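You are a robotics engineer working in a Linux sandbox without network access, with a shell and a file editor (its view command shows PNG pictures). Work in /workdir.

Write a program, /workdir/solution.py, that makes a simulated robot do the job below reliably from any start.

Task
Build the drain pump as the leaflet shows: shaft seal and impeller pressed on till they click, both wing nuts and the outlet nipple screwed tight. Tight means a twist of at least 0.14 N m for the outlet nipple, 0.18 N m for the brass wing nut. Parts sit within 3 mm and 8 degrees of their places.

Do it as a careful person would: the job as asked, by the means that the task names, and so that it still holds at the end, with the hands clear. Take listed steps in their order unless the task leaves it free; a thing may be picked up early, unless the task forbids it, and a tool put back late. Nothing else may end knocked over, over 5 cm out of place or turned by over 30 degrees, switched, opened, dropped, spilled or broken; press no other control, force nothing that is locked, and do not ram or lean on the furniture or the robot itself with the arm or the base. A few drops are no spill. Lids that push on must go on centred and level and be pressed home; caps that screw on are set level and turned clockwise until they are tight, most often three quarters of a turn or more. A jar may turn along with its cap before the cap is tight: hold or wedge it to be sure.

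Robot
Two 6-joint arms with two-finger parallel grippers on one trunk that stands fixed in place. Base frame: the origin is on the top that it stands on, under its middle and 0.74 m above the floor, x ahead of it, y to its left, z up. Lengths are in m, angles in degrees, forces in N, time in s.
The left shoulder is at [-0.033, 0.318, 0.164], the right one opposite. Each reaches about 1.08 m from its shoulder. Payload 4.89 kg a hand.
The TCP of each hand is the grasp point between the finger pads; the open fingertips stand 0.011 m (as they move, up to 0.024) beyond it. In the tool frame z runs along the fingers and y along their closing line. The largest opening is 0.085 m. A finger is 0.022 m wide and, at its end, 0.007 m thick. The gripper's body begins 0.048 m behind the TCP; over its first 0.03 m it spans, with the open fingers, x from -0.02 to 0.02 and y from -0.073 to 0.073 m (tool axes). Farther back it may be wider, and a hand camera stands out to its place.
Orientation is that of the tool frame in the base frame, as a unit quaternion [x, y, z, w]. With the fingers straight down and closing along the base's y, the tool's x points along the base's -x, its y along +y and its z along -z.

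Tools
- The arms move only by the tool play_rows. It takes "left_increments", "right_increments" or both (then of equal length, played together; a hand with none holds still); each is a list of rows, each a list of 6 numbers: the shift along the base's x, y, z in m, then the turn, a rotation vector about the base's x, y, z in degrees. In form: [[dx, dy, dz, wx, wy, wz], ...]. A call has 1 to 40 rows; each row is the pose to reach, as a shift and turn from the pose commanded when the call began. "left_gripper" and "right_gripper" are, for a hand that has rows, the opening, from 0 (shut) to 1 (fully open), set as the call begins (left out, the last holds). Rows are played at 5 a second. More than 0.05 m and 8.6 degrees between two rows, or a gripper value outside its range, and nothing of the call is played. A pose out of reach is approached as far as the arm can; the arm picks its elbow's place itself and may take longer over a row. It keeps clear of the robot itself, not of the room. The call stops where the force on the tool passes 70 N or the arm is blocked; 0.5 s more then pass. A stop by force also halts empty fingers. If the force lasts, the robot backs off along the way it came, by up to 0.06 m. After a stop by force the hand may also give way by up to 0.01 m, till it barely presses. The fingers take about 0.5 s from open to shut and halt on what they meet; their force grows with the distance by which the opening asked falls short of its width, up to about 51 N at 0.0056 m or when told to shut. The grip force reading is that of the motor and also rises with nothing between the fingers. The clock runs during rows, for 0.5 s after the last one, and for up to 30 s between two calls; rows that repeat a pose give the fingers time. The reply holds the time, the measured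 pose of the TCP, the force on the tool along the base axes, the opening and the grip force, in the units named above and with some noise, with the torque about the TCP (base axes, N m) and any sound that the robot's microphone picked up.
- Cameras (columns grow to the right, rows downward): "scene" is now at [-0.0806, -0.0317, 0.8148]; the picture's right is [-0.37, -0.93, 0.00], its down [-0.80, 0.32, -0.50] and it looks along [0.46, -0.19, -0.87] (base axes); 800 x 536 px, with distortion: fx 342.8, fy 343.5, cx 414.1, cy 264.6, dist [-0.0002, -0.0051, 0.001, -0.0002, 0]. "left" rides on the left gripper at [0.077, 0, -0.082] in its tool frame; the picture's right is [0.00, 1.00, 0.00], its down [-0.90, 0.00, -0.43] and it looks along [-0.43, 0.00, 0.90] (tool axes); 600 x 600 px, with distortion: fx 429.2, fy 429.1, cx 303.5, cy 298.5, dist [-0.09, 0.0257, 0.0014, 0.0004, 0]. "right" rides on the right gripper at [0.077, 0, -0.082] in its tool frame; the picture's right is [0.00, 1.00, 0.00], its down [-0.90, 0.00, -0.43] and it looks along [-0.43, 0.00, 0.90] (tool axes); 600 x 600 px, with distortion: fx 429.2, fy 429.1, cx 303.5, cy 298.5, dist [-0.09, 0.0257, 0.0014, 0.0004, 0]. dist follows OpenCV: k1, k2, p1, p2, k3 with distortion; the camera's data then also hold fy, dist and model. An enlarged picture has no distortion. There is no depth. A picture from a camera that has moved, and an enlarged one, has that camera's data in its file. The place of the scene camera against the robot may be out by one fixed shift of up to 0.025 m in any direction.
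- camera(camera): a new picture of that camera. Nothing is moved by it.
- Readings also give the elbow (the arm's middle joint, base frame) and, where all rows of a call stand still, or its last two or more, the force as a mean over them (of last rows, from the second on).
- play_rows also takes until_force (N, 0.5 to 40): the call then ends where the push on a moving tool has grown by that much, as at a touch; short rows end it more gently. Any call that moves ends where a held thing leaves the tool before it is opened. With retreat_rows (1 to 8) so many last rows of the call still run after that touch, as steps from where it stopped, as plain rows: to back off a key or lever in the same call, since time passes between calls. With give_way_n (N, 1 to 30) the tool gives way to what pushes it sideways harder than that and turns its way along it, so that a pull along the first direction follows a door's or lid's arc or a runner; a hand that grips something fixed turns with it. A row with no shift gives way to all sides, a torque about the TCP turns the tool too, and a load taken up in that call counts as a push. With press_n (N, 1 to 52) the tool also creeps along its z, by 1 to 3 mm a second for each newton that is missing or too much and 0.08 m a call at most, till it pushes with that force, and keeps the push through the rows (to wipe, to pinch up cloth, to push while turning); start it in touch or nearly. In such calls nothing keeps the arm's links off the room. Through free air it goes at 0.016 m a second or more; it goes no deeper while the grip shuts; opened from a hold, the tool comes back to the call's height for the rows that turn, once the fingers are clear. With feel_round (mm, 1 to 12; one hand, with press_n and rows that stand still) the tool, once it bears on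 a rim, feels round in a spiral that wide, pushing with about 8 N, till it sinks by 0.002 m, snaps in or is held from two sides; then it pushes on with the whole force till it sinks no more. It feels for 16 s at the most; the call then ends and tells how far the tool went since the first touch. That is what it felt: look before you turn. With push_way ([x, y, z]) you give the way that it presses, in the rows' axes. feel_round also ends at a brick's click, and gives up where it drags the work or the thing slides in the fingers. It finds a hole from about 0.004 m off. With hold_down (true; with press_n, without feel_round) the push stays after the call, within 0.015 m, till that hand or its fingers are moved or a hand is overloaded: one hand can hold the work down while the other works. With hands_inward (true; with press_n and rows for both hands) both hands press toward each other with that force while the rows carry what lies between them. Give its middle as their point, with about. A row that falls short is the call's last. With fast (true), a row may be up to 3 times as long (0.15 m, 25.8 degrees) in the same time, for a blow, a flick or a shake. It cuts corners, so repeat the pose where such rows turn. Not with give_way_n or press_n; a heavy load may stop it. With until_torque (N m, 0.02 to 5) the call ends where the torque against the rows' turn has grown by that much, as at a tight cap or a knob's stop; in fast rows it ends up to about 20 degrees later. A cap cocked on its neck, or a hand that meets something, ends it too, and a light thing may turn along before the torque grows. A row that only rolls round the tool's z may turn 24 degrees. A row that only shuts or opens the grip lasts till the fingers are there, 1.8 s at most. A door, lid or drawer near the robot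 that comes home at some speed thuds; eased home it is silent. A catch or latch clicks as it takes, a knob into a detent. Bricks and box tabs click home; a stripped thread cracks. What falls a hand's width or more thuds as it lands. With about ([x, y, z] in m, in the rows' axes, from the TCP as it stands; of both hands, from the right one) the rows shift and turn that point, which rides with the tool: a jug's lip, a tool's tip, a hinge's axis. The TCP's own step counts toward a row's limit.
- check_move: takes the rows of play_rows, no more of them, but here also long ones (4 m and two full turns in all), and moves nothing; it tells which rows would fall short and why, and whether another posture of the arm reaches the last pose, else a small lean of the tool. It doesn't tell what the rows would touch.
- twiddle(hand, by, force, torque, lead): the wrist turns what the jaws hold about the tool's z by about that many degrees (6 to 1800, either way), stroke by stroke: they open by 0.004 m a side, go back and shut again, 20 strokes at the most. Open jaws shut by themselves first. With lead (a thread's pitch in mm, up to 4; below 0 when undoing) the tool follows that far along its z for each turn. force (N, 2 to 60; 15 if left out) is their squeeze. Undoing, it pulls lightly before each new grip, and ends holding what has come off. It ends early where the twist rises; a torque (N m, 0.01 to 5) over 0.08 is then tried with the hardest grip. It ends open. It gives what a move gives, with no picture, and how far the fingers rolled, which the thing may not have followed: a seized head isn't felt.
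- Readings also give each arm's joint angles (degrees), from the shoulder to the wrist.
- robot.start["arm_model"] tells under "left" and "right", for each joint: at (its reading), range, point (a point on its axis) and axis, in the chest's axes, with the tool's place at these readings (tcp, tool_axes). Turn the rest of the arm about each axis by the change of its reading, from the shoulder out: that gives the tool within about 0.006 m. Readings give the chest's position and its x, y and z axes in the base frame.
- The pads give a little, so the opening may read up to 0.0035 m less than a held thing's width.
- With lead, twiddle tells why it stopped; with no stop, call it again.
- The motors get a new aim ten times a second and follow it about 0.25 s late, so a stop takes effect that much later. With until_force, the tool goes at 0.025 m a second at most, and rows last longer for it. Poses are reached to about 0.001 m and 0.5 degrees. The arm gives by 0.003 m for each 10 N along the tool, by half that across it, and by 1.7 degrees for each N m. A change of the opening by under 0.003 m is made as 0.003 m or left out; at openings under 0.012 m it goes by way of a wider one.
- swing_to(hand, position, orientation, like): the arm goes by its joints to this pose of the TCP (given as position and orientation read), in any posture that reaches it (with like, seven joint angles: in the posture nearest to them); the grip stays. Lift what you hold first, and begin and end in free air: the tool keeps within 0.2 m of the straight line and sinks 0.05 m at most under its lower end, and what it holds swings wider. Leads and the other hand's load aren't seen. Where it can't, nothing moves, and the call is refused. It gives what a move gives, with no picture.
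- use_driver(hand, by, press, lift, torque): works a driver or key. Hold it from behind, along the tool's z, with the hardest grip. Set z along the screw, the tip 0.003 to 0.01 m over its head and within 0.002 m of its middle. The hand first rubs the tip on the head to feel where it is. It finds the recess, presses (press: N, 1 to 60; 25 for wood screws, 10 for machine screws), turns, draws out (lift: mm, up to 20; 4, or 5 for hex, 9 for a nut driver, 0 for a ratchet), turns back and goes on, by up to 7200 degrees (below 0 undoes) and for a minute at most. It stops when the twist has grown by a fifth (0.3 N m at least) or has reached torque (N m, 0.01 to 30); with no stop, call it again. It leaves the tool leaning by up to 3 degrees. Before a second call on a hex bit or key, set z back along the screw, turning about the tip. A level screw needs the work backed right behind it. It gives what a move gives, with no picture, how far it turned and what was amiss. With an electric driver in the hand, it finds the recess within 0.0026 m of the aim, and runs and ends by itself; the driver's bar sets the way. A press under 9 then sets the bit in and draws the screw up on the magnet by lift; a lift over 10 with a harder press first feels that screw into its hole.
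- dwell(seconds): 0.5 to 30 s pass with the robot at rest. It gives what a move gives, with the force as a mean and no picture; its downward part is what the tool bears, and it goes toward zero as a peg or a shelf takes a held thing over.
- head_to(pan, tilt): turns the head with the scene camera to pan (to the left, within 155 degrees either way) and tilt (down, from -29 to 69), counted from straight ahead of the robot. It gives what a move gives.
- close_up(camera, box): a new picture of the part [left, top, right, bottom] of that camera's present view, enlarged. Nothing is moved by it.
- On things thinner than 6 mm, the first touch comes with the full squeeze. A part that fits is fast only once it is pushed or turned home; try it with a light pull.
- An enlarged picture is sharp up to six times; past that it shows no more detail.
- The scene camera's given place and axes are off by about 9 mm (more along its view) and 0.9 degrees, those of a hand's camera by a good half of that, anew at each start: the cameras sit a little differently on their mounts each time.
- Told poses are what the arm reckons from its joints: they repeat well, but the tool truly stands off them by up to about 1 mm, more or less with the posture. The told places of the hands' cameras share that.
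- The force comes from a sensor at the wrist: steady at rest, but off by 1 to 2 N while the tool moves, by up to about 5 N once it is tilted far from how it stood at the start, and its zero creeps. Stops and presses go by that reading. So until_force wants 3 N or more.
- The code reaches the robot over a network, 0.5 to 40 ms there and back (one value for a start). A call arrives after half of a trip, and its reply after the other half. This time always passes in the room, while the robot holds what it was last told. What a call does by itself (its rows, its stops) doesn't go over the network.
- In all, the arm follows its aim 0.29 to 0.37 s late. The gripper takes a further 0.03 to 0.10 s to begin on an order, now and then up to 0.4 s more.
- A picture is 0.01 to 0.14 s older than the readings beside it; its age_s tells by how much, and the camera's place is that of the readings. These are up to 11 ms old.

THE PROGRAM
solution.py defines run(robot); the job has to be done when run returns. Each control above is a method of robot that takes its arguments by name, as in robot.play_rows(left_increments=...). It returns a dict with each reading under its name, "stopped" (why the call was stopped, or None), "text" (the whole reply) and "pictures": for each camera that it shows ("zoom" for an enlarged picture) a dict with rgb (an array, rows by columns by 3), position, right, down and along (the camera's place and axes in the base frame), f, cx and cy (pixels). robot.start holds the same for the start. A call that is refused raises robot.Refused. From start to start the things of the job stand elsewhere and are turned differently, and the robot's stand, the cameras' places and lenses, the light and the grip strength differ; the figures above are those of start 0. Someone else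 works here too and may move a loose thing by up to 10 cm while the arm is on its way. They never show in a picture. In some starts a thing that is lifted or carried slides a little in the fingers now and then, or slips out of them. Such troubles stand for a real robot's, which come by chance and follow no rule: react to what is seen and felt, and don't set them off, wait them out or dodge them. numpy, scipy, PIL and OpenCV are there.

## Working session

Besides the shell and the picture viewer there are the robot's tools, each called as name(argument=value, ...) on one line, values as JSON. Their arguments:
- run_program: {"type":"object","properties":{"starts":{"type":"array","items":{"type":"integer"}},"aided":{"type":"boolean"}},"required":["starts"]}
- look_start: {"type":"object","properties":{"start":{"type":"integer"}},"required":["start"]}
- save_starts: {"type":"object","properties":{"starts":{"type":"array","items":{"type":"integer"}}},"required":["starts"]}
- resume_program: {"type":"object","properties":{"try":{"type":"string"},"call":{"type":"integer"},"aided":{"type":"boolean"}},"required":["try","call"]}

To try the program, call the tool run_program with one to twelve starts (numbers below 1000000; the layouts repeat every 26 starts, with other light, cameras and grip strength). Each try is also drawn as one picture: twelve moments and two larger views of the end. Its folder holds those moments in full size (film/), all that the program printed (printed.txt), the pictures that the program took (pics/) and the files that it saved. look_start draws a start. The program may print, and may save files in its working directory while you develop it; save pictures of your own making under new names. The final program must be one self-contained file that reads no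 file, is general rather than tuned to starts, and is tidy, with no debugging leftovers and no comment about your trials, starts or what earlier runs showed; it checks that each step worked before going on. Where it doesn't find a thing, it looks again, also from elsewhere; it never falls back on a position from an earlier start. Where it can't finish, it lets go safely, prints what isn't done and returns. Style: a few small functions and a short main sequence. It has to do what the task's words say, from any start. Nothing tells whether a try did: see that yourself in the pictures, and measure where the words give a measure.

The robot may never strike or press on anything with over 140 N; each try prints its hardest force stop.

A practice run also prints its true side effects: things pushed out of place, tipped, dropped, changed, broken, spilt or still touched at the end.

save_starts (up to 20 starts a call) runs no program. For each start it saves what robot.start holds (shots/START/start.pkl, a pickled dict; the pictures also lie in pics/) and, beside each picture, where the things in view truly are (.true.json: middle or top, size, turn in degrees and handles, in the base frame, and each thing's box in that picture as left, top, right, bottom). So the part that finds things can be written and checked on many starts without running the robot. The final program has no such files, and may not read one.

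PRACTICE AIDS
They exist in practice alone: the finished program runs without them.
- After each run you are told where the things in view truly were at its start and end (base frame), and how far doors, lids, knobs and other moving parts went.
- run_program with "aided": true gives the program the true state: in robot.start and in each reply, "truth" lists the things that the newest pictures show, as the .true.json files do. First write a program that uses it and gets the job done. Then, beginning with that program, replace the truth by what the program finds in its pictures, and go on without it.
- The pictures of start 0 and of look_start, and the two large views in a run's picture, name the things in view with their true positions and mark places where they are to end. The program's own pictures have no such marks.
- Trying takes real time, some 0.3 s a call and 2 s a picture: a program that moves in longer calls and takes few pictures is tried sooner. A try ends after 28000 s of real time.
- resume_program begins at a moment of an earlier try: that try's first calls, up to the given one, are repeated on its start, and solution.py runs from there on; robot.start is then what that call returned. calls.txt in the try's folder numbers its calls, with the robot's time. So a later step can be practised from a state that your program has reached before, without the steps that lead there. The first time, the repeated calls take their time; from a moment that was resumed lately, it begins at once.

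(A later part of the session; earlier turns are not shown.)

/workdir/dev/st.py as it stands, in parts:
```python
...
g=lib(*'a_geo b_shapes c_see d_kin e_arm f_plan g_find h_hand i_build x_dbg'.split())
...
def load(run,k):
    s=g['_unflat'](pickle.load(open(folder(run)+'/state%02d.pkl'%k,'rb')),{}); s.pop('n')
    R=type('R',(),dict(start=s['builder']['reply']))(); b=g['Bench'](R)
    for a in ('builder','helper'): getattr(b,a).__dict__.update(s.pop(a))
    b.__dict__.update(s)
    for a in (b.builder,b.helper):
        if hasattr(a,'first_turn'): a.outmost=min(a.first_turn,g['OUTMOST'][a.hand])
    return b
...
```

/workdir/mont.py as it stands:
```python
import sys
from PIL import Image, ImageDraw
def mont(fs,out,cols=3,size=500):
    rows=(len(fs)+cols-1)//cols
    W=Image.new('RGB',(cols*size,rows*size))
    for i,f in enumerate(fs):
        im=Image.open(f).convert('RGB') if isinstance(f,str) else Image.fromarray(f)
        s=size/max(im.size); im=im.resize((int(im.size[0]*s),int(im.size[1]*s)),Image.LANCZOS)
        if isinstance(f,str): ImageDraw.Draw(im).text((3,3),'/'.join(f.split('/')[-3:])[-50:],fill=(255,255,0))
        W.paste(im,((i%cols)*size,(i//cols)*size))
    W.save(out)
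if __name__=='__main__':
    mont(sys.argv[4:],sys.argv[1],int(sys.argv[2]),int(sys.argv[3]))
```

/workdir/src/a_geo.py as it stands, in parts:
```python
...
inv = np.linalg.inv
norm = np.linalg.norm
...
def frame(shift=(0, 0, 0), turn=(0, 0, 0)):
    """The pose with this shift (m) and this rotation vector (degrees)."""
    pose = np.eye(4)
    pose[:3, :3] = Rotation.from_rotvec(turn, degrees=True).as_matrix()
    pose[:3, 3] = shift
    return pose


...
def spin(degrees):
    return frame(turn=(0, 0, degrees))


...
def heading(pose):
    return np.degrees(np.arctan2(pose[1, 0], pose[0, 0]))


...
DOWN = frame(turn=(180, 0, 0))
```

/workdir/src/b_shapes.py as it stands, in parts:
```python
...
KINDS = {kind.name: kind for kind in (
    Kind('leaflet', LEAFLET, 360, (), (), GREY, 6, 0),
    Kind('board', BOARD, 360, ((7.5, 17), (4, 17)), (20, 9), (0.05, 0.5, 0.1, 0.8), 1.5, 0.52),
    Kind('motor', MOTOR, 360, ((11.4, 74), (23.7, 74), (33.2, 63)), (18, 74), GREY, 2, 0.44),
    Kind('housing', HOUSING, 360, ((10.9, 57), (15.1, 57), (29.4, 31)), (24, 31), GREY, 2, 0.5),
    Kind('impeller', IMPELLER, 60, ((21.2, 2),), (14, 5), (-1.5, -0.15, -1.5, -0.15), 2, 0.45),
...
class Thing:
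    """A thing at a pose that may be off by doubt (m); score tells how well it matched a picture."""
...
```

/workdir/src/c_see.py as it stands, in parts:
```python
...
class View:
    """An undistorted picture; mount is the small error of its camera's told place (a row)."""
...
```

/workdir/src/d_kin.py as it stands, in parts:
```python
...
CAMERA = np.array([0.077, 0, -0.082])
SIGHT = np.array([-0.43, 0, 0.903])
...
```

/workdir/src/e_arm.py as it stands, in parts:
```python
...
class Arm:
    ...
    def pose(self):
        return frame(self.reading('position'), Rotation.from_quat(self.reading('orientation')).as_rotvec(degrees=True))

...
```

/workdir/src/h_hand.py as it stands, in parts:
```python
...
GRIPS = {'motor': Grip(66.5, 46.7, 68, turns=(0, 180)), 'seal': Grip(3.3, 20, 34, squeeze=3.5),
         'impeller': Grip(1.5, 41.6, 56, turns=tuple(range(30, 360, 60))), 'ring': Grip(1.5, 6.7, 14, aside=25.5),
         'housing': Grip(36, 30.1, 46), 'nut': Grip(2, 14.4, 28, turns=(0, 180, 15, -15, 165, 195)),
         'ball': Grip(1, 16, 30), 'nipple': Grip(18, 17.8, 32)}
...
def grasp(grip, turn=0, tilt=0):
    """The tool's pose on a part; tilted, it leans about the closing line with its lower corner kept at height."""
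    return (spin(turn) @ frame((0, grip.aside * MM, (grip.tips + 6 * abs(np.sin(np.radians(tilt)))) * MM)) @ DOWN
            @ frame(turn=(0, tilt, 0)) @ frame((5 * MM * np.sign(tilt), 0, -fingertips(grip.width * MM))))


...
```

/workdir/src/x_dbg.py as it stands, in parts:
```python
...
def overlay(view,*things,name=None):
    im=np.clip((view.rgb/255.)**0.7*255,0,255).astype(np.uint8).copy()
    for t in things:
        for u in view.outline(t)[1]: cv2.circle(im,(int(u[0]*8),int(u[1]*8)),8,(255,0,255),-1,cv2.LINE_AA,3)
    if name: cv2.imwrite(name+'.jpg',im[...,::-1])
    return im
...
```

View /tmp/m1.png

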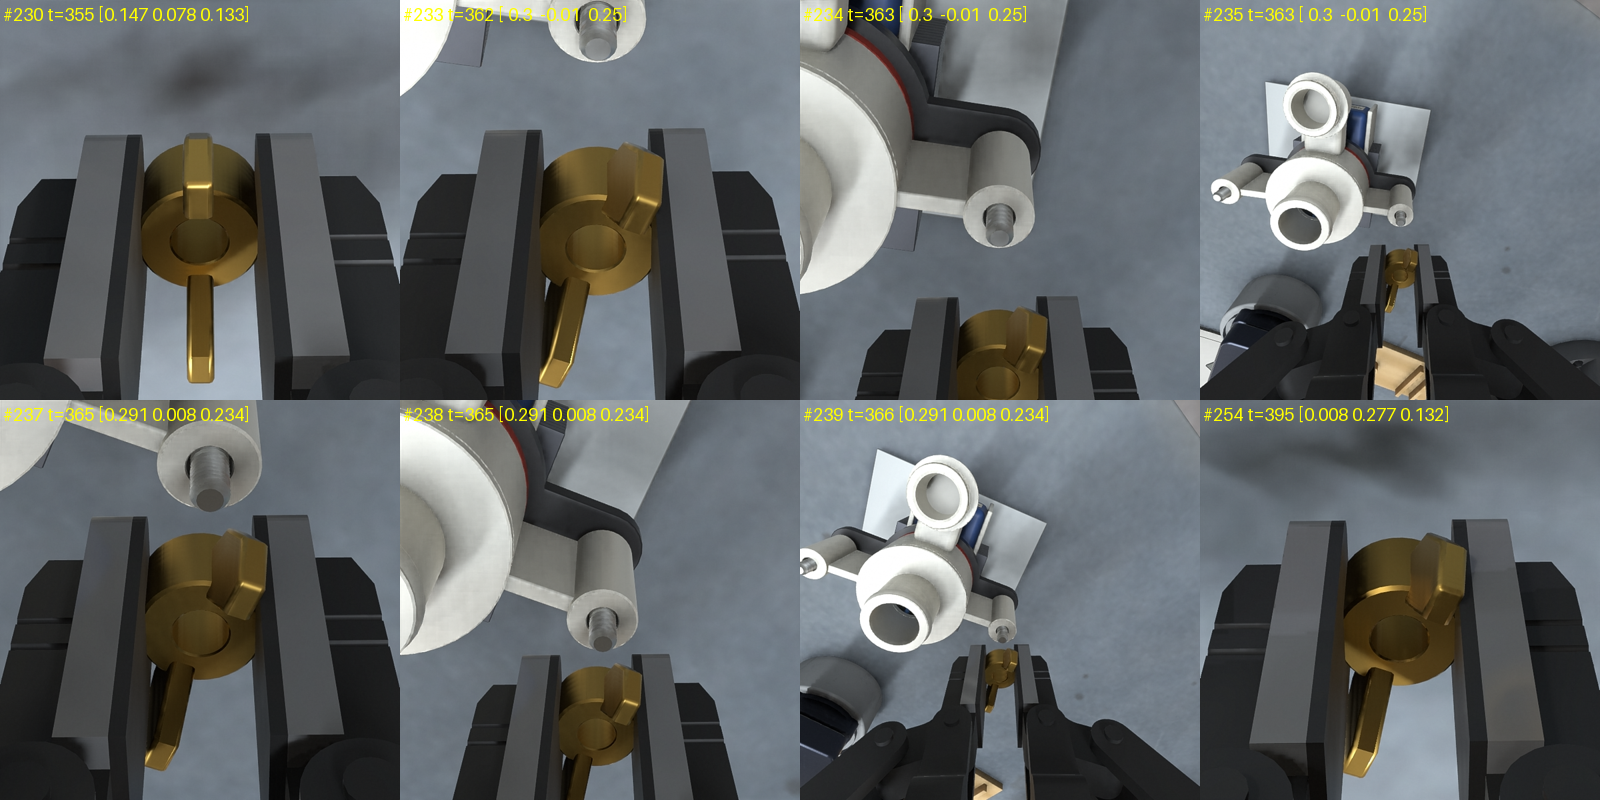

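View /tmp/m.png

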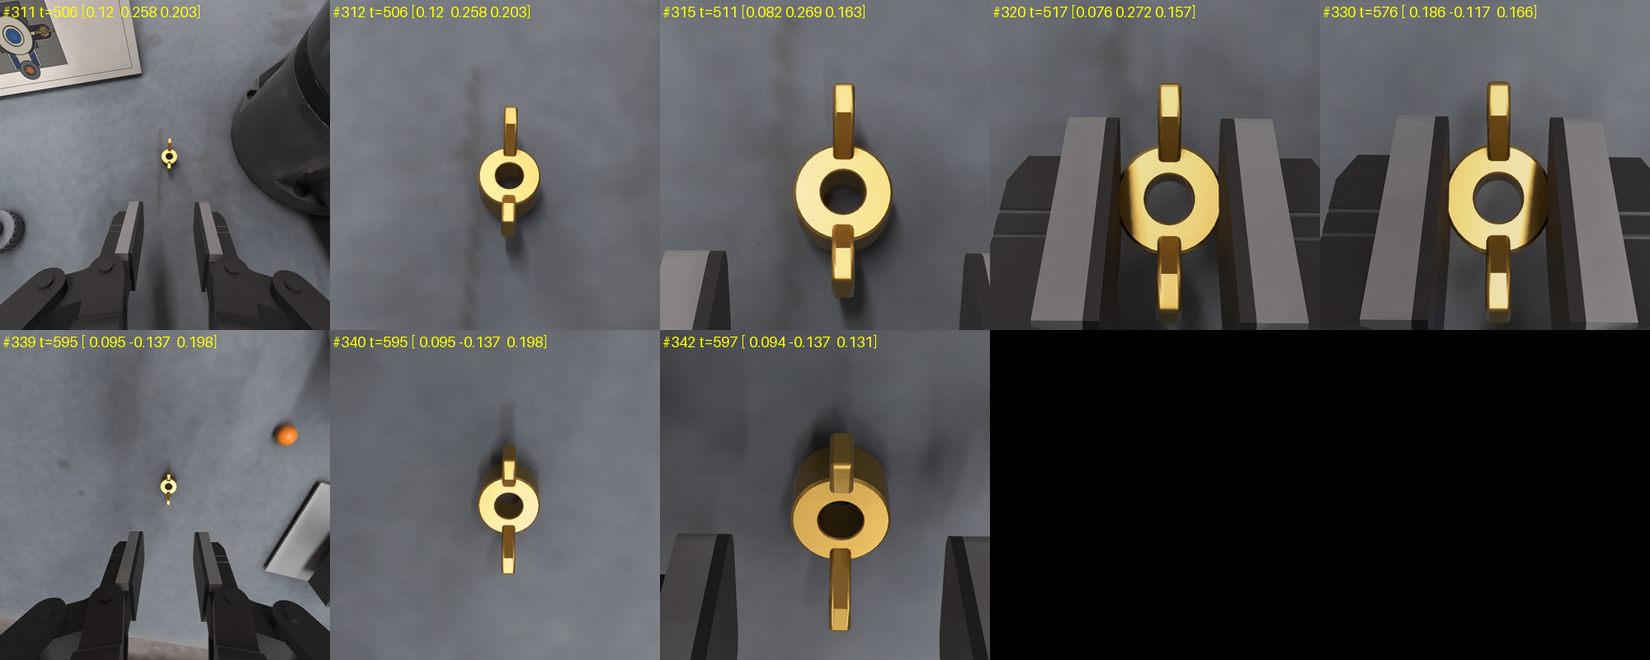

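```bash
cd /workdir && cat dev/fake.py; cat dev/st.py dev/data.py dev/ed.py
```

```text
"""Kinematic stand-in for the robot, with truth-based perception: tests the planning only."""
import sys,time,pickle,traceback,numpy as np
sys.path.insert(0,'/workdir/dev')
from data import *
from scipy.spatial.transform import Rotation as Rot
MODS='a_geo b_shapes c_see d_kin e_arm f_plan g_find h_hand i_build'.split()
def simulate(s,seed=0,verbose=False):
    g=lib(*MODS); G=type('G',(),g); frame=g['frame']; inv=np.linalg.inv; rng=np.random.default_rng(seed)
    st=pickle.load(open(f'/workdir/shots/{s}/start.pkl','rb'))
    T=[g['Thing'](g['KINDS'][t['name'].split()[-1]],tpose(g,t)) for t in L[s]]
    if not any(t.name=='leaflet' for t in T): T.append(g['Thing'](g['KINDS']['leaflet'],frame((-.174,.079,0),(0,0,85))))
    for t in T: t.mounted=False
    def room(t,pose):
        B=t.at(pose).balls
        return min([g['ball_gaps'](B,np.c_[g['FEET'],(0,0,0),(.06,.08,.08)]).min()]+[g['thing_gaps'](o,B).min() for o in T if o is not t and not(o.name=='ring' and t.name=='board')])
    log=[]
    class R:
        Refused=type('Refused',(Exception,),{})
        def __init__(r):
            r.start=st; r.q={h:np.delete(np.array(st[h+'_joint angles'],float),2) for h in ('left','right')}
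            r.pose={h:frame(st[h+'_position'])@frame(turn=Rot.from_quat(st[h+'_orientation']).as_rotvec(degrees=True)) for h in r.q}
            r.w={h:.085 for h in r.q}; r.held={h:None for h in r.q}; r.t=0; r.pan=0; r.worst={}; r.pics=0; r.fz=0; r.calls=0; r.hs=[]; r.step=''; r.turns={h:[999,-999] for h in r.q}
        def reply(r,text=''):
            o={'stopped':None,'text':text,'clock':r.t}
            for h in r.q:
                o.update({h+'_position':r.pose[h][:3,3].round(4),h+'_orientation':Rot.from_matrix(r.pose[h][:3,:3]).as_quat(),h+'_width':r.w[h],h+'_joint angles':np.insert(r.q[h],2,0),
                  h+'_wrist_force':[0,0,r.fz],h+'_ft_torque':[0,0,1.0*(r.held[h] is not None)],h+'_grip_force':0})
            return o
        def check(r,h):
            o='left' if h=='right' else 'right'; held=r.held[h]
            B=g['body'](h,r.q[h],r.w[h],held[0].at(held[1]).balls if held else g['NOTHING'])[0]
            def note(k,v):
                if v<r.worst.get(k,(9,))[0]: r.worst[k]=(round(float(v),3),r.step,round(r.t))
            note(h+'-arm',g['ball_gaps'](B,g['body'](o,r.q[o],r.w[o])[0]).min()); note(h+'-mast',g['ball_gaps'](B,g['MAST']).min())
            if verbose and g['ball_gaps'](B,g['MAST']).min()<.004: print('MAST',g['ball_gaps'](B,g['MAST']).argmin(),g['ball_gaps'](B,g['MAST']).min().round(3),r.pose[h][:3,3].round(3),[f.name for f in traceback.extract_stack()][-9:-2])
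            r.turns[h]=[min(r.turns[h][0],round(r.q[h][0])),max(r.turns[h][1],round(r.q[h][0]))]
            for t in T:
                if any(x and x[0] is t for x in r.held.values()): continue
                gaps=g['thing_gaps'](t,B); near=g['apart'](t.pose,r.pose[h])<(.125 if t.mounted or t.name in('motor','board') else .06) and t.name!='leaflet'
                note(h+'-'+t.name,gaps[6:58 if near else None].min())
                if verbose and gaps[6:58 if near else None].min()<.002: print('HIT',t.name,6+gaps[6:58 if near else None].argmin(),gaps[6:58 if near else None].min().round(3),r.pose[h][:3,3].round(3),[f.name for f in traceback.extract_stack()][-9:-2])
        def play_rows(r,**k):
            h='left' if 'left_increments' in k else 'right'; rows=np.array(k[h+'_increments']); assert 1<=len(rows)<=40,len(rows); r.calls+=1
            if h+'_gripper' in k:
                w=k[h+'_gripper']*.085
                if r.held[h] and w>r.w[h]+.003:
                    t=r.held[h][0]; r.held[h]=None; t.pose=g['upright'](t.pose)
                    if t.pose[2,3]<.03: t.pose[2,3]=0; log.append('put %s %s by %s'%(t.name,t.pose[:2,3].round(2),h))
                    else:
                        t.mounted=True; t.pose[2,3]={'ring':.0655,'ball':.096,'seal':.071,'impeller':.083,'housing':.0712}.get(t.name,t.pose[2,3])
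                if not r.held[h]:
                    r.w[h]=w
                    for t in T:
                        gr=g['THREADS'][t.name].grip if t.mounted and t.name in g['THREADS'] else r.grip[1] if r.grip[0]==t.name else None
                        if gr and w<gr.width*.001:
                            p=(inv(t.pose)@r.pose[h]@frame((0,0,g['fingertips'](gr.width*.001))))[:3,3]*1000
                            if abs(np.hypot(*p[:2])-gr.aside)<7 and abs(p[2]-gr.tips)<(4 if t.name=='motor' else 9) and (not t.mounted or t.name in('nut','nipple')):
                                r.held[h]=(t,inv(r.pose[h])@t.pose); r.w[h]=gr.width*.001
                                if not t.mounted: log.append('take %s by %s tilt %.0f'%(t.name,h,180-g['lean'](r.pose[h])))
            p0=r.pose[h]; prev=p0; r.fz=-5 if abs(rows[-1][2]-.0025)<1e-6 else r.fz if not rows.any() else 0
            for row in rows:
                p=g['displaced'](p0,row); d=g['difference'](prev,p)
                pure=np.linalg.norm(d[:3])<1e-6 and np.linalg.norm(np.cross(d[3:],p[:3,2]))<.5
                assert np.linalg.norm(d[:3])<=.05 and np.linalg.norm(d[3:])<=(24 if pure else 8.6),('row too long',d)
                q=g['joints_for'](h,p)[0]
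                if abs(r.q[h][1]+83)<25 and abs(r.q[h][0])>150: q=r.q[h]
                assert np.isfinite(q).all(),('unreachable',h,r.step,r.q[h].round(),p[:3,3])
                assert abs(q-r.q[h]).max()<30,('jump',h,r.step,q.round(),r.q[h].round())
                r.q[h]=q; r.pose[h]=prev=p; r.t+=.2
                if r.held[h]: r.held[h][0].pose=p@r.held[h][1]
                r.check(h)
                if r.held[h] and not r.held[h][0].mounted and g['apart'](p,next(t for t in T if t.name=='motor').pose)>(-1 if r.held[h][0].name=='motor' else .12): r.hs.append(r.held[h][0].pose[2,3])
            r.t+=.5
            if seed and r.held[h] and not r.held[h][0].mounted and len(rows)>6 and 'about' not in k and rng.random()<.035:
                t=r.held[h][0]
                for i in range(200):
                    p=frame((*rng.normal(0,.01+.0004*i,2),0))@g['on_table'](t.pose)
                    if room(t,p)>.003: break
                t.pose=p; r.held[h]=None; r.w[h]=getattr(r.bench,'builder' if h=='right' else 'helper').asked; log.append('DROP %s %s'%(t.name,p[:2,3].round(2)))
            elif seed and len(rows)>12 and rng.random()<.025:
                C=[t for t in T if not t.mounted and t.name not in('leaflet','board','ring') and not any(x and x[0] is t for x in r.held.values()) and not(t.name=='motor' and any(x.mounted for x in T))]
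                if C:
                    t=C[rng.integers(len(C))]; a=rng.uniform(0,6.3); p=frame(rng.uniform(.03,.1)*np.array([np.cos(a),np.sin(a),0]))@t.pose@g['spin'](rng.uniform(-20,20))
                    if room(t,p)>.01 and min(g['ball_gaps'](t.at(p).balls,g['body'](x,r.q[x],r.w[x])[0]).min() for x in r.q)>.03: t.pose=p; log.append('MOVE %s %s'%(t.name,p[:2,3].round(2)))
            return r.reply('heard: snap' if 'press_n' in k else '')
        def swing_to(r,hand,position,orientation,like):
            r.q[hand]=np.delete(like,2); r.pose[hand]=g['links'](hand,r.q[hand])[-1][0]; r.t+=4; return r.reply()
        def head_to(r,pan,tilt): r.pan=pan; r.t+=2; return r.reply()
        def close_up(r,camera,box):
            r.pics+=1
            if camera=='scene':
                a,b=np.radians(r.pan),np.radians(69); al=np.array([np.cos(a)*np.cos(b),np.sin(a)*np.cos(b),-np.sin(b)]); ri=np.array([np.sin(a),-np.cos(a),0])
                pos=np.array([-.14,0,.82])+.06*np.array([np.cos(a),np.sin(a),0]); f,cx,cy,W=343,414,265,800
            else:
                P=r.pose[camera]; pos=g['carry'](P,g['CAMERA']); al=P[:3,:3]@g['SIGHT']; ri=P[:3,1]; f,cx,cy,W=429,300,300,600
            k=W/(box[2]-box[0])
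            return {'pictures':{'zoom':dict(rgb=np.zeros((int(k*(box[3]-box[1])),W,3),np.uint8),f=f*k,cx=(cx-box[0])*k,cy=(cy-box[1])*k,position=pos,right=ri,down=np.cross(al,ri),along=al)}}
    robot=R(); robot.grip=('',None)
    def close_on(arm,thing,grip,f=g['close_on']):
        robot.grip=(thing.name,grip)
        try: f(arm,thing,grip)
        finally: robot.grip=('',None)
    g['close_on']=close_on
    def visible(view,t):
        keep=view.screens; view.screens=[x for x in T if x.name=='leaflet' and x is not t]
        v=view.shows(g['carry'](t.pose,t.shape.edges[:,:3])).mean(); view.screens=keep; return v
    def noisy(view,t,kind=None):
        e=.02 if view.tool is None else .004
        if view.tool is None and 'OFF' in __import__('os').environ: return g['Thing'](kind or t.kind,frame((*eval(__import__('os').environ['OFF']),0))@t.pose,score=.7)
        return g['Thing'](kind or t.kind,frame((*rng.normal(0,e,2),0))@t.pose,score=.7)
    g['look_closer']=lambda *a:None
    g['sightings']=lambda view,kind,area,pl:[noisy(view,t,kind) for t in T if t.name==kind.name and not t.mounted and t.pose[2,3]<.03 and visible(view,t)>.75 and (t.pose[:2,3]>area[0]).all() and (t.pose[:2,3]<area[1]).all() and not(view.tool is None and t.name in('nut','seal','ball','board') and rng.random()<.4)]
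    g['leaflet_in']=lambda view,guess=None:next((noisy(view,t) for t in T if t.name=='leaflet' and visible(view,t)>.3),None)
    def track(views,thing,reach,turns=(0,),freedom=None,needs=0):
        t=min((t for t in T if t.name==thing.name),key=lambda t:g['apart'](t.pose,thing.pose))
        if t.mounted: return True
        if g['apart'](t.pose,thing.pose)>reach+.004 or max(visible(v,t) for v in views)<.2: log.append('UNSEEN %s %.2f'%(t.name,visible(views[-1],t))); return False
        thing.pose,thing.doubt=t.pose.copy(),.002; return True
    g['track']=g['locate']=track
    g['align']=lambda views,thing:(log.append('cal on %s %d views, vis %s'%(thing.name,len(views),round(min(visible(v,next(t for t in T if t.name==thing.name)) for v in views),1))),track(views,thing,.05))[1]*1.
    g['measure_hold']=lambda bench,arm:robot.held[arm.hand] is not None
    g['tinted']=lambda *a:True; g['red_on_seat']=lambda b:1.*any(t.name=='ring' and t.mounted for t in T)
    att=g['attempt']
    def attempt(bench,step,*d):
        def wrapped(bench,*d):
            robot.step=step.__name__+str(d[:1] if d and isinstance(d[0],str) else '')
            try: step(bench,*d)
            except g['Trouble'] as e: log.append('TROUBLE %s: %s'%(robot.step,e)); raise
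            if step.__name__ in('find_parts','stand_motor'): log.append('%s t=%.0f leaflet off %.0f'%(robot.step,robot.t,1000*g['apart'](bench.named('leaflet')[0].pose,next(t for t in T if t.name=='leaflet').pose)))
        robot.bench=bench
        return att(bench,wrapped,*d)
    g['attempt']=attempt; g['print']=lambda *a:log.append(' '.join(map(str,a))[:110])
    t0=time.process_time()
    try: g['run'](robot)
    except Exception as e: log.append('CRASH '+traceback.format_exc()[-900:])
    m=next(t for t in L[s] if 'motor' in t['name'])['centre']
    print(f'L{seed or s} t={robot.t:.0f} h={np.percentile(robot.hs or [0],[50,90,100]).round(2).tolist()}'.replace(', ','/')+f' cpu={time.process_time()-t0:.0f} motor {m[:2]} r={np.hypot(m[0]-.06,m[1]+.42):.2f} turns {robot.turns}',{k:v for k,v in robot.worst.items() if v[0]<(.02 if 'arm' in k else .004)})
    print('    '+'; '.join(l for l in log if verbose or not (l.startswith('take') and l.endswith('right tilt 0') and 'motor' not in l)),flush=True)
    return g,robot,T
if __name__=='__main__':
    for s in map(int,sys.argv[1:]): simulate(s%26,s if s>25 else 0,'V' in __import__('os').environ)
"""load('030_start29',2) -> g, bench  (offline replay of planning and vision)"""
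import sys,glob,pickle,json,numpy as np,cv2
sys.path.insert(0,'/workdir/dev')
from data import *
np.set_printoptions(precision=3,suppress=True,linewidth=170)
g=lib(*'a_geo b_shapes c_see d_kin e_arm f_plan g_find h_hand i_build x_dbg'.split())
y=open('/workdir/src/y.py').read(); exec(y[y.index('def _unflat'):y.index('def attempt')],g)
G=type('G',(),g)
def folder(run): return glob.glob('/workdir/runs/%s'%run)[0]
def load(run,k):
    s=g['_unflat'](pickle.load(open(folder(run)+'/state%02d.pkl'%k,'rb')),{}); s.pop('n')
    R=type('R',(),dict(start=s['builder']['reply']))(); b=g['Bench'](R)
    for a in ('builder','helper'): getattr(b,a).__dict__.update(s.pop(a))
    b.__dict__.update(s)
    for a in (b.builder,b.helper):
        if hasattr(a,'first_turn'): a.outmost=min(a.first_turn,g['OUTMOST'][a.hand])
    return b
def shot(run,n):
    f=glob.glob(folder(run)+'/o%03d_*.pkl'%n)[0]; vs,t=pickle.load(open(f,'rb')); out=[]
    for d in vs:
        v=object.__new__(g['View']); v.__dict__.update(d); v.screens=[g['_unflat'](x,{}) for x in d['screens']]; v.fields={}
        v.rgb=cv2.imread(pic(run,d['call']))[...,::-1].copy()
        v.tones=np.sqrt(cv2.GaussianBlur(v.rgb.astype(np.float32),(0,0),1.0)+4); out.append(v)
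    return out,g['_unflat'](t,{})
def pic(run,call):
    C=[int(l.split()[0]) for l in open(folder(run)+'/calls.txt') if 'close_up' in l]
    F=sorted(glob.glob(folder(run)+'/pics/*_zoom.png'),key=lambda f:int(f.split('/')[-1].split('_')[0]))
    return F[C.index(call)-len(C)]
import pickle,glob,cv2,numpy as np,sys
sys.path.insert(0,'/workdir')
from layouts import L
def lib(*names):
    g={}
    for n in names: exec(compile(open(f'/workdir/src/{n}.py').read(),n,'exec'),g)
    return g
def undist(p):
    if 'dist' not in p: return p
    K=np.array([[p['f'],0,p['cx']],[0,p['fy'],p['cy']],[0,0,1]]); K2=K.copy(); K2[1,1]=p['f']
    q=dict(p); q['rgb']=cv2.undistort(p['rgb'],K,np.array(p['dist']),None,K2); return q
SURV={int(f.split('start')[1].split('/')[0]):f for f in glob.glob('/workdir/runs/00[89]_start*/survey.pkl')}
def survey(s):
    import kin
    st=pickle.load(open(f'/workdir/shots/{s}/start.pkl','rb')); q={}; out=[]
    qof=lambda h,p:kin.ik(h,p,kin.down(np.array(0.)))[0]
    for h in kin.SIDE: q[h]=qof(h,np.array(st[h+'_position'])*[1,1,0]+[0,0,.39])
    q1=q['right'][0]
    for i,(k,p,r) in enumerate(pickle.load(open(SURV[s],'rb'))[0]):
        if k=='right': q[k]=qof(k,[.44,-.42,.39]); q[k][0]=q1; q[k][5]=(-135,-45,45,135)[i-5]
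        if k=='left': q[k][5]=(0,80)[i-9]
        out.append((k,undist(p),{h+'_joint angles':np.insert(q[h],2,0) for h in q}))
    return out
def truth(s,name): return [t for t in L[s] if t['name'].endswith(name)]
def mkview(g,k,p,r):
    q={h:np.delete(np.array(r[h+'_joint angles'],float),2) for h in ('left','right')}
    B={h:g['body'](h,q[h],0.085)[0] for h in q}; tool=None
    if k in B: tool=g['links'](k,q[k])[-1][0]; B[k]=B[k][:38]
    return g['View'](p,np.zeros(6),np.vstack([*B.values(),g['MAST']]),tool,0.085)
def tpose(g,t):
    pose=g['frame']((*t['centre'][:2],t['foot_top_z'][0]),(0,0,t['yaw']))
    return pose@g['frame']({'housing':(0,0.0215,0),'board':(.04,0,0)}.get(t['name'].split()[-1],(0,0,0)))
def tr(s,name):
    return truth(s,{'ring':'sealing ring'}.get(name,name))
def sub(p,*pairs):
    p='/workdir/src/'+p; s=open(p).read()
    for a,b in pairs:
        assert s.count(a)==1,(p,s.count(a),a); s=s.replace(a,b)
    open(p,'w').write(s)
def cut(p,a,b,new):
    p='/workdir/src/'+p; s=open(p).read(); i=s.index(a); j=s.index(b,i) if b else len(s)
    open(p,'w').write(s[:i]+new+s[j:])
```

```bash
cd /workdir && cat src/a_geo.py src/c_see.py
```

```text
"""Builds the drain pump from its leaflet: seal, impeller, ring, housing, wing nuts, ball, nipple.

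Things are found and measured by fitting their edges to the pictures. The right arm builds; what it cannot work on
where it stands is first moved, by either arm. Each step is checked by sight, sound or touch, and is tried again if it
fails. The steps are listed in STEPS, at the end.
"""
import contextlib
import copy
import itertools
import re
from typing import NamedTuple

import cv2
import numpy as np
from scipy.linalg import block_diag
from scipy.ndimage import gaussian_filter1d
from scipy.optimize import least_squares
from scipy.sparse.csgraph import dijkstra
from scipy.spatial import ConvexHull
from scipy.spatial.distance import cdist
from scipy.spatial.transform import Rotation

MM = 0.001
UP = np.array([0.0, 0.0, 1.0])
inv = np.linalg.inv
norm = np.linalg.norm


class Trouble(Exception):
    """A step did not go as it should."""


# ---------------------------------------------------------------- poses (4 x 4 matrices)

def frame(shift=(0, 0, 0), turn=(0, 0, 0)):
    """The pose with this shift (m) and this rotation vector (degrees)."""
    pose = np.eye(4)
    pose[:3, :3] = Rotation.from_rotvec(turn, degrees=True).as_matrix()
    pose[:3, 3] = shift
    return pose


def rise(height):
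    return frame((0, 0, height))


def spin(degrees):
    return frame(turn=(0, 0, degrees))


def carry(pose, points):
    return points @ pose[:3, :3].T + pose[:3, 3]


def heading(pose):
    return np.degrees(np.arctan2(pose[1, 0], pose[0, 0]))


def lean(pose):
    return np.degrees(np.arccos(np.clip(pose[2, 2], -1, 1)))


def upright(pose):
    return frame(pose[:3, 3], (0, 0, heading(pose)))


def on_table(pose):
    return frame(pose[:3, 3] * (1, 1, 0), (0, 0, heading(pose)))


def apart(a, b):
    """The distance between two poses, seen from above."""
    return norm(a[:2, 3] - b[:2, 3])


def difference(start, goal):
    """The row (shift and rotation vector in base axes) that leads from one pose to others."""
    turn = Rotation.from_matrix(goal[..., :3, :3] @ start[:3, :3].T).as_rotvec(degrees=True)
    return np.concatenate([goal[..., :3, 3] - start[:3, 3], turn], -1)


def alike(pose, others, distance, degrees):
    step = difference(pose, others)
    return (norm(step[..., :3], axis=-1) < distance) & (norm(step[..., 3:], axis=-1) < degrees)


def displaced(pose, row):
    moved = frame(turn=row[3:]) @ pose
    moved[:3, 3] = pose[:3, 3] + row[:3]
    return moved


def dot(a, b):
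    return (a * b).sum(-1)


DOWN = frame(turn=(180, 0, 0))


# ---------------------------------------------------------------- measuring in pictures

def fingertips(width):
    """How far the fingertips stand beyond the TCP at this opening."""
    return min(np.sqrt(0.0571 ** 2 - (width / 2 - 0.005) ** 2) - 0.032, 0.024)


def shaded(balls, points, eye):
    """Which points have one of the balls between them and the eye."""
    rays, centres = points - eye, balls[:, :3] - eye
    lengths, onto = dot(rays, rays)[:, None], rays @ centres.T
    part = np.clip(onto / lengths, 0.1, 1)
    return (dot(centres, centres) - 2 * part * onto + part ** 2 * lengths < balls[:, 3] ** 2).any(1)


class View:
    """An undistorted picture; mount is the small error of its camera's told place (a row)."""

    def __init__(self, picture, mount, balls=np.zeros((0, 4)), tool=None, width=0.0):
        self.rgb, self.f = picture['rgb'], picture['f']
        self.centre = np.array([picture['cx'], picture['cy']])
        axes = np.transpose([picture['right'], picture['down'], picture['along']])
        self.told = frame(picture['position'], Rotation.from_matrix(axes).as_rotvec(degrees=True))
        self.mount, self.balls, self.tool, self.width, self.screens = mount, balls, tool, width, []
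        self.fields = {}
        self.tones = np.sqrt(cv2.GaussianBlur(self.rgb.astype(np.float32), (0, 0), 1.0) + 4)

    @property
    def camera(self):
        return self.told @ frame(self.mount[:3], self.mount[3:])

    def project(self, points):
        local = carry(inv(self.camera), points)
        return self.f * local[..., :2] / np.maximum(local[..., 2:], MM) + self.centre

    def shows(self, points):
        """Which points lie in the picture and not behind the robot or one of the screening things."""
        pixels, eye = self.project(points), self.camera[:3, 3]
        inside = ((pixels > 4) & (pixels < np.array(self.rgb.shape[1::-1]) - 5)).all(1)
        inside &= ~shaded(self.balls, points, eye)
        for thing in self.screens:
            inside &= ~hidden(thing.shape.solids, carry(inv(thing.pose), points), carry(inv(thing.pose), eye))
        if self.tool is None:
            return inside
        gap, tip = self.width / 2 / MM - 1, fingertips(self.width) / MM + 2
        fingers = [block(-x, x, *sorted((s * gap, s * (gap + thick))), -80, tip - back)
                   for x, thick, back in ((13, 11, 0), (15, 22, 22), (21, 45, 40)) for s in SIDES]
        to_tool = inv(self.tool)
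        return inside & ~hidden(np.array(fingers) * MM, carry(to_tool, points), (to_tool @ self.camera)[:3, 3])

    def colours(self, points):
        return cv2.remap(self.tones, self.project(points).astype(np.float32), None, cv2.INTER_LINEAR,
                         borderMode=cv2.BORDER_REPLICATE)

    def directions(self, blur):
        if blur not in self.fields:
            self.fields[blur] = directions(self.tones, blur)
        return self.fields[blur]

    def outline(self, thing):
        """A thing's visible edge points: in its own frame, as pixels, and their normals in the picture."""
        points, tangents = thing.shape.outline((inv(thing.pose) @ self.camera)[:3, 3])
        shown = self.shows(carry(thing.pose, points))
        points, tangents = points[shown], tangents[shown]
        pixels = self.project(carry(thing.pose, points))
        along = self.project(carry(thing.pose, points + 0.1 * MM * tangents)) - pixels
        return points, pixels, along[:, ::-1] * (1, -1) / (norm(along, axis=1, keepdims=True) + 1e-9)

    def edges_near(self, pixels, normals, reach):
        """For each pixel, how far along its normal the likeliest edge lies, and how strong that is."""
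        steps = np.linspace(-reach, reach, 41)
        step, profile = steps[1] - steps[0], 0
        for aside in (-2, 0, 2):
            at = (pixels + aside * normals[:, ::-1] * (1, -1))[:, None] + steps[:, None] * normals[:, None]
            profile += cv2.remap(self.tones, at.astype(np.float32), None, cv2.INTER_CUBIC,
                                 borderMode=cv2.BORDER_REPLICATE) / 3
        slope = norm(gaussian_filter1d(profile, max(0.7, 0.7 / step), axis=1, order=1, mode='nearest'), axis=2) / step
        peaks = (slope[:, 1:-1] >= slope[:, :-2]) & (slope[:, 1:-1] > slope[:, 2:])
        best = (peaks * np.sqrt(slope[:, 1:-1]) * np.exp(-(steps[1:-1] / reach) ** 2)).argmax(1)
        rows = np.arange(len(best))
        a, b, c = (slope[rows, best + k] for k in range(3))
        between = np.clip(0.5 * (a - c) / np.minimum(a - 2 * b + c, -1e-9), -1, 1)
        return steps[best + 1] + step * between, b * peaks[rows, best]


def edge_equations(view, thing, reach):
    """How far (m) the picture's edges lie from the model's, and how that changes with its pose and the mount."""
    points, pixels, normals = view.outline(thing)
    if len(points) < 8:
        return np.zeros(0), np.zeros((0, 12)), np.zeros(0), 1.0
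    camera, world = view.camera, carry(thing.pose, points)
    local = carry(inv(camera), world)
    pixel = local[:, 2].mean() / view.f
    offsets, strength = view.edges_near(pixels, normals, max(reach / pixel, 2.5))
    across = np.c_[normals, -dot(normals, local[:, :2]) / local[:, 2]] * (local[:, 2].mean() / local[:, 2:])
    in_base = across @ camera[:3, :3].T
    slopes = np.c_[in_base, np.radians(np.cross(world - thing.pose[:3, 3], in_base)),
                   -across, -np.radians(np.cross(local, across))]
    return offsets * pixel, slopes, np.clip(strength / 0.4, 0, 1) * (strength > 0.08), pixel


FIXED, STANDING, GRIPPED = (0,) * 6, (0.02, 0.02, 0, 0, 0, 20), (0.0015, 0.0007, 0.003, 2, 5, 4)
RAISED, LEANING = (0.02, 0.02, 0.02, 0, 0, 20), (0.02, 0.02, 0.02, 20, 20, 20)
FINE = (2, 1.5, 1, 0.7, 0.5, 0.4)


def fit(views, thing, reaches, freedom=STANDING, mount_freedom=FIXED, axes=np.eye(3)):
    """Moves a thing (and the views' mount) till its edges match the pictures; gives the share that do.

    freedom is how far it is likely to be off, in shifts and turns along the axes."""
    spread = block_diag(axes * freedom[:3], axes * freedom[3:], np.diag(mount_freedom))
    moved = np.zeros(12)
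    for reach in np.array(reaches) * MM:
        equations = [edge_equations(view, thing, reach) for view in views]
        gaps, slopes, weights = (np.concatenate(part) for part in list(zip(*equations))[:3])
        if len(gaps) == 0:
            return 0.0
        scale = max(reach / 3, 0.8 * max(e[3] for e in equations))
        slopes, step = slopes @ spread, np.zeros(12)
        for _ in range(10):
            trust = (weights / (1 + ((gaps - slopes @ step) / scale) ** 2)) ** 2 / (3 * scale) ** 2
            step = np.linalg.solve(slopes.T * trust @ slopes + np.eye(12), slopes.T * trust @ gaps - moved)
        moved += step
        thing.pose = displaced(thing.pose, (spread @ step)[:6])
        views[0].mount += (spread @ step)[6:]
        hits = weights * (abs(gaps - slopes @ step) < 1.5 * scale)
    by_view = np.split(hits, np.cumsum([len(e[0]) for e in equations]))
    return np.prod([part.mean() ** (len(part) / len(hits)) for part in by_view if len(part)])


def directions(tones, blur):
    """The edge direction at each pixel as a doubled angle, of length up to 1."""
    tones = cv2.GaussianBlur(tones, (0, 0), blur)
    slope = cv2.Sobel(tones, cv2.CV_32F, 1, 0) + 1j * cv2.Sobel(tones, cv2.CV_32F, 0, 1)
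    return (slope ** 2).sum(2) / ((abs(slope) ** 2).sum(2) + 4 / blur ** 2)


def slide(view, thing, reach, turns=(0,), grain=1.0):
    """Shifts a thing over the table, by up to reach, and turns it to where its outline fits the picture best.

    grain is the blur (mm) at which they are compared."""
    pixel = norm(thing.middle - view.camera[:3, 3]) / view.f
    blur = max(round(grain * MM / pixel), 1.5)
    field, start, best, step = view.directions(blur), thing.pose, 0.0, 1.25 * blur * pixel
    grid = np.arange(-int(reach / step), int(reach / step) + 1) * step
    shifts = np.array(list(itertools.product(grid, grid, [0])))
    moves = view.project(thing.middle + shifts) - view.project(thing.middle)
    for turn in turns:
        trial = thing.at(start @ spin(turn))
        _, pixels, normals = view.outline(trial)
        if len(pixels) < 12:
            continue
        at = np.clip(pixels[::2] + moves[:, None] + 0.5, 0, np.array(field.shape[::-1]) - 1).astype(int)
        scores = (field[at[..., 1], at[..., 0]] @ (normals[::2] @ (1, -1j)) ** 2).real / at.shape[1]
        if scores.max() > best:
            best, thing.pose = scores.max(), frame(shifts[scores.argmax()]) @ trial.pose
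    return best


def circle_map(view, kind, ground):
    """How well the circles round a kind's axis match the picture, for each place on a grid of the table."""
    score = 0
    for radius, height in kind.circles:
        field = directions(view.colours(ground + UP * (height * MM + kind.floor)), 0.9)
        span = np.arange(-int(radius / kind.grain) - 1, int(radius / kind.grain) + 2)
        offset = span + 1j * span[:, None]
        weight = np.maximum(1 - abs(abs(offset) - radius / kind.grain), 0)
        kernel = weight / weight.sum() * np.exp(2j * np.angle(offset))
        score += cv2.filter2D(field.real, -1, kernel.real) + cv2.filter2D(field.imag, -1, kernel.imag)
    return score / len(kind.circles)


def print_map(view, light, pose, ground):
    """How well the leaflet's print matches the picture, for each place on a grid in the axes of a pose."""
    match = power = 0
    for row, pattern in enumerate(PRINT - PRINT.mean()):
        pixels = view.project(carry(pose, ground + np.array(on_panel(7, 15 * row + 7)) * MM))
        seen = cv2.remap(light, pixels.astype(np.float32), None, cv2.INTER_LINEAR)
        match += cv2.filter2D(seen, -1, pattern[None])
        power += cv2.filter2D(seen ** 2, -1, 1 + 0 * pattern[None])
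    return match / np.sqrt(PRINT.size * PRINT.var() * (power + 0.3 * PRINT.size))


def leaflet_in(view, guess=None):
    """The leaflet where its print matches a picture best, anywhere or near a guess; None if it doesn't."""
    start, reach, turns = (guess.pose, 6, range(-8, 9, 2)) if guess else (frame(), 45, range(0, 360, 5))
    grain = 0.015 * view.f / norm(start[:3, 3] + 0.13 * UP - view.camera[:3, 3])
    light = view.tones.min(2)
    light = np.clip(cv2.GaussianBlur(light, (0, 0), 0.3 * grain) - cv2.GaussianBlur(light, (0, 0), 2 * grain), -2, 2)
    ground = np.dstack(np.meshgrid(np.arange(-reach - 14, reach + 15), np.arange(-reach, reach + 1), [0])) * 0.015
    scores = np.array([print_map(view, light, start @ spin(turn), ground)[:, 14:-14] for turn in turns])
    turn, *place = np.unravel_index(scores.argmax(), scores.shape)
    pose = start @ spin(turns[turn]) @ frame(ground[:, 14:][tuple(place)])
    leaflet = Thing(KINDS['leaflet'], pose, score=scores.max())
    found = leaflet.score > 0.22 and fit([view], leaflet, (10, 8, 6, 4, 4), (0.02, 0.02, 0, 0, 0, 5)) > 0.3
    return leaflet if found else None


def of_tint(kind, tones):
    tints, (low, high) = -2 * np.diff(np.log(tones)), np.reshape(kind.tint, (2, 2)).T
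    return ((low < tints) & (tints < high)).all(-1)


def tinted(view, thing):
    """Whether the picture has the thing's colour at its place."""
    radius, height = thing.kind.skin
    spots = np.array([rim(8, 0)[:, :3] * part * radius / 8 + height * UP for part in (0.8, 1, 1.2)]) * MM
    share = of_tint(thing.kind, view.colours(carry(thing.pose, spots))).mean()
    return share > (0.7 if thing.kind.tint is GREY else 0.25)


def match(view, thing, reaches, freedom=STANDING):
    """Fits a thing to a picture, and scores it by how many of its edges are in view and agree."""
    share = fit([view], thing, reaches, freedom)
    shown = view.shows(carry(thing.pose, thing.shape.edges[:, :3])).mean()
    thing.score = np.sqrt(share * slide(view, thing, 0, grain=0) * min(shown / 0.8, 1))
    return thing.score


def matches(view, thing, reach, turns=None):
    """Fits a thing that stands within reach, at any turn if none are given; tells whether it is there."""
    kind = thing.kind
    if turns is None:
        turns = np.arange(0, kind.period or 1, min(np.degrees(4 * kind.grain * MM / thing.shape.radius), 10))
    slide(view, thing, reach, turns, kind.grain)
    return match(view, thing, np.array([2, 1.4, 1, 1]) * kind.grain) > kind.needs and tinted(view, thing)


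def sightings(view, kind, area, plausible):
    """The things of a kind that a picture shows standing at plausible places in an area of the table (two corners)."""
    ground = np.dstack(np.meshgrid(*(np.arange(low, high, kind.grain * MM) for low, high in np.transpose(area)), [0]))
    scores = circle_map(view, kind, ground)
    peaks = (scores == cv2.dilate(scores, np.ones((9, 9)))) & (scores > 0.3)
    things = [Thing(kind, frame(place + UP * kind.floor)) for place in ground[peaks][np.argsort(-scores[peaks])[:150]]]
    things = itertools.compress(things, view.shows(np.reshape([thing.middle for thing in things], (-1, 3))))
    likely = (thing for thing in things if tinted(view, thing) and plausible(thing))
    things = itertools.islice(likely, 2 + 2 * kind.count)
    found = [thing for thing in things if matches(view, thing, 2 * kind.grain * MM)]
    return sorted(found, key=lambda thing: -thing.score)


def lumps(view, kind):
    """The lines of sight along which edges of a kind's colour run in all directions, as round a small thing."""
    size = 0.6 * kind.shape.radius * view.f / view.camera[2, 3]
    field = view.directions(1.5) * cv2.dilate(of_tint(kind, view.tones).astype(np.uint8), np.ones((5, 5)))
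    strength, across, slanted = (cv2.GaussianBlur(part, (0, 0), size) for part in (abs(field), field.real, field.imag))
    scores = strength - np.hypot(across, slanted)
    peaks = np.argwhere((scores == cv2.dilate(scores, np.ones((int(2 * size),) * 2))) & (scores > 0.15))[:, ::-1]
    return np.c_[(peaks - view.centre) / view.f, np.ones(len(peaks))] @ view.camera[:3, :3].T


def tumbled(view, kind, point):
    """The thing of a kind that fits a picture best near a point, whether standing, leaning or lying."""
    tilts = (25, 60, 90, 110, 127) if kind.name in TIPPED_GRIPS else (25,)
    rests = [frame()] + [spin(turn) @ frame(turn=(tilt, 0, 0)) for tilt in tilts for turn in range(0, 360, 15)]
    trials = [Thing(kind, frame(point) @ rest @ rise(-kind.shape.height / 2)) for rest in rests]
    trials.sort(key=lambda trial: -slide(view, trial, 0.004 + 0.5 * kind.shape.radius, range(0, kind.period or 1, 20)))
    return max(trials[:8], key=lambda trial: match(view, trial, (3, 2) + FINE, LEANING))
```

```bash
cd /workdir && grep -h "align" runs/058_start108/log.txt; cat runs/056_start108/pics/267_zoom.json; echo; grep -h "holds nut" runs/05[058]_start*/log.txt | awk '{print $NF, $0}' | cut -c1-170 | head -12; cat src/x_dbg.py; grep -n "CAMERA\|SIGHT" src/d_kin.py | head
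```

```text
   align motor 4 views (215.9 2.9 0.0 | 108.8 lean 0.0) share 0.95 o001_cal mount [ 1.16 -3.91  1.07  0.39  0.16  0.4 ]
{"position": [0.3003, -0.0095, 0.25], "right": [0.4736, -0.8807, -0.0008], "down": [-0.7914, -0.426, 0.4383], "along": [-0.3864, -0.207, -0.8988], "f": 1502.7, "cx": 309.1, "cy": -57.9, "age_s": 0.039}
0.1)    holds nut True (598.2 -642.0 25.6 | 29.3 lean 0.0) share 0.91 o046_held hold (0.3 0.3 25.8 | 0.3 lean 0.1)
0.5)    holds nut True (558.9 -545.4 25.7 | 116.9 lean 0.0) share 0.92 o051_held hold (-0.0 0.3 25.5 | 0.1 lean 0.5)
0.4)    holds nut True (368.2 -340.7 143.5 | -35.0 lean 0.0) share 0.88 o052_held hold (-0.0 0.1 26.0 | 0.7 lean 0.4)
0.4)    holds nut True (368.1 -340.6 118.7 | -33.9 lean 0.0) share 0.86 o054_held hold (0.0 0.3 26.3 | 0.1 lean 0.4)
0.2)    holds nut True (524.5 -704.7 25.1 | 150.1 lean 0.0) share 0.91 o060_held hold (-0.1 -0.3 25.9 | -179.4 lean 0.2)
0.6)    holds nut True (339.6 -239.8 143.2 | 155.5 lean 0.0) share 0.84 o061_held hold (-0.2 -0.1 25.9 | -169.6 lean 0.6)
0.6)    holds nut True (340.2 -242.2 119.8 | 164.7 lean 0.0) share 0.82 o063_held hold (-0.1 0.1 25.7 | -169.8 lean 0.6)
0.4)    holds nut True (394.3 -688.6 25.3 | 95.2 lean 0.0) share 0.83 o044_held hold (0.2 0.2 25.7 | -0.5 lean 0.4)
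0.3)    holds nut True (390.7 -325.6 144.3 | -26.3 lean 0.0) share 0.81 o045_held hold (0.3 0.3 25.3 | 0.2 lean 0.3)
0.2)    holds nut True (390.9 -325.0 118.4 | -25.1 lean 0.0) share 0.88 o047_held hold (0.2 0.3 26.0 | -0.5 lean 0.2)
12.0)    holds nut True (231.8 -242.5 24.2 | 17.3 lean 0.0) share 0.90 o054_held hold (0.5 -0.3 27.9 | -179.9 lean 12.0)
11.7)    holds nut True (230.6 -0.3 26.6 | -42.6 lean 0.0) share 0.85 o055_held hold (0.1 -0.3 27.9 | -180.0 lean 11.7)

import pickle,time,traceback
def overlay(view,*things,name=None):
    im=np.clip((view.rgb/255.)**0.7*255,0,255).astype(np.uint8).copy()
    for t in things:
        for u in view.outline(t)[1]: cv2.circle(im,(int(u[0]*8),int(u[1]*8)),8,(255,0,255),-1,cv2.LINE_AA,3)
    if name: cv2.imwrite(name+'.jpg',im[...,::-1])
    return im
def P(pose): return '(%.1f %.1f %.1f | %.1f lean %.1f)'%(*(pose[:3,3]*1000),heading(pose),lean(pose) if lean(pose)<140 else 180-lean(pose))
class Spy:
    def __init__(s,r): s.r=r; s.start=r.start; s.Refused=r.Refused; s.truth=r.start.get('truth',[]); s.n=0; s.t=0; s.pics=0
    def __getattr__(s,k):
        def f(**a):
            o=getattr(s.r,k)(**a); s.n+=1; s.t=o.get('clock',s.t); s.pics+=k=='close_up'
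            if o.get('pictures') and 'truth' in o: s.truth=o['truth']
            return o
        return f
def say(arm,tag):
    r=arm.reply; s=r['text']; i=s.lower().find('heard')
    print('  %-9s #%d t=%.0f %s w=%.1f g=%.0f F=%s T=%s %s %s'%(tag,arm.robot.n,r['clock'],P(arm.pose),arm.width*1000,arm.reading('grip_force'),arm.reading('wrist_force'),arm.reading('ft_torque'),(r['stopped'] or '')[:100],s[i:i+60].split('\n')[0] if i>=0 else ''))
def inventory(bench):
    for t in bench.things: print('   inv',t.name,P(t.pose),'doubt %.3f score %.2f'%(t.doubt,t.score))
11:CAMERA = np.array([0.077, 0, -0.082])
12:SIGHT = np.array([-0.43, 0, 0.903])
18:FIRST_SHOULDER, FIRST_UPPER, FIRST_ELBOW, FIRST_WRIST, FIRST_CAMERA, FIRST_PAD, FIRST_LOAD = 6, 10, 22, 38, 52, 58, 64
```

```bash
cd /workdir && cat > dev/h108.py <<'E'
import sys; sys.path.insert(0,'/workdir/dev')
from st import *
import mont
globals().update({k:v for k,v in g.items() if not k.startswith('__')})
def view_of(run,n,mount,width):
    f=f'/workdir/runs/{run}/pics/{n}_zoom.'; j=json.load(open(f+'json')); j['rgb']=cv2.imread(f+'png')[...,::-1].copy()
    v=View(j,np.array(mount)*[1e-3,1e-3,1e-3,1,1,1]); S=SIGHT/norm(SIGHT)
    C=np.eye(4); C[:3,:3]=np.transpose([(0,1,0),np.cross(S,(0,1,0)),S]); C[:3,3]=CAMERA
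    T=v.told@inv(C); T=frame(T[:3,3])@spin(heading(T))@DOWN; v.tool,v.width=T,width; return v
if __name__=='__main__':
    m=[1.16,-3.91,1.07,.39,.16,.4]
    arm=type('A',(),{})(); arm.hold=inv(grasp(GRIPS['nut'])); arm.held=Thing(KINDS['nut'],frame()); arm.width=.0144
    _fit=g['fit']
    def fit2(views,t,*a,**k):
        o=_fit(views,t,*a,**k); LOG.append((o,P(inv(t.pose)@arm.pose@DOWN))); return o
    g['fit']=fit2; ims=[]
    for n in (263,267,271,289):
        v=view_of('056_start108',n,m,.0144); arm.pose=v.tool; arm.held.pose=arm.pose@arm.hold
        b=type('B',(),dict(look=lambda *a:v))(); LOG=[]
        print(n,g['measure_hold'](b,arm),P(inv(arm.hold)@DOWN),len(LOG))
        for l in (LOG if len(LOG)<8 else sorted(LOG)[::-1][:8]): print('    %.2f %s'%l)
        ims.append(overlay(v,arm.held))
    mont.mont(ims,'/tmp/m.png',4,400)
E
python dev/h108.py
```

```text
263 True (0.3 0.1 24.7 | -0.2 lean 0.0) 2
    0.94 (0.5 0.2 24.8 | -0.2 lean 0.5)
    0.94 (0.3 0.1 24.7 | -0.2 lean 0.0)
267 True (0.8 0.3 23.5 | 22.8 lean 0.0) 57
    0.86 (0.8 0.3 23.5 | 22.7 lean 0.4)
    0.86 (0.8 0.3 23.5 | 22.8 lean 0.0)
    0.50 (0.1 0.1 22.7 | 11.0 lean 0.1)
    0.49 (0.9 0.0 23.4 | 11.4 lean 0.4)
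    0.45 (0.3 0.1 22.8 | 8.2 lean 0.5)
    0.43 (0.9 0.2 23.4 | 8.0 lean 0.7)
    0.39 (1.0 -0.2 23.5 | -22.3 lean 0.7)
    0.36 (0.9 -0.1 23.4 | -8.7 lean 0.8)
271 True (1.0 0.4 23.8 | 22.7 lean 0.0) 2
    0.88 (0.9 0.3 23.7 | 22.7 lean 0.2)
    0.89 (1.0 0.4 23.8 | 22.7 lean 0.0)
289 True (1.1 0.5 23.8 | 22.6 lean 0.0) 2
    0.83 (0.9 0.4 23.8 | 22.6 lean 0.6)
    0.89 (1.1 0.5 23.8 | 22.6 lean 0.0)
```

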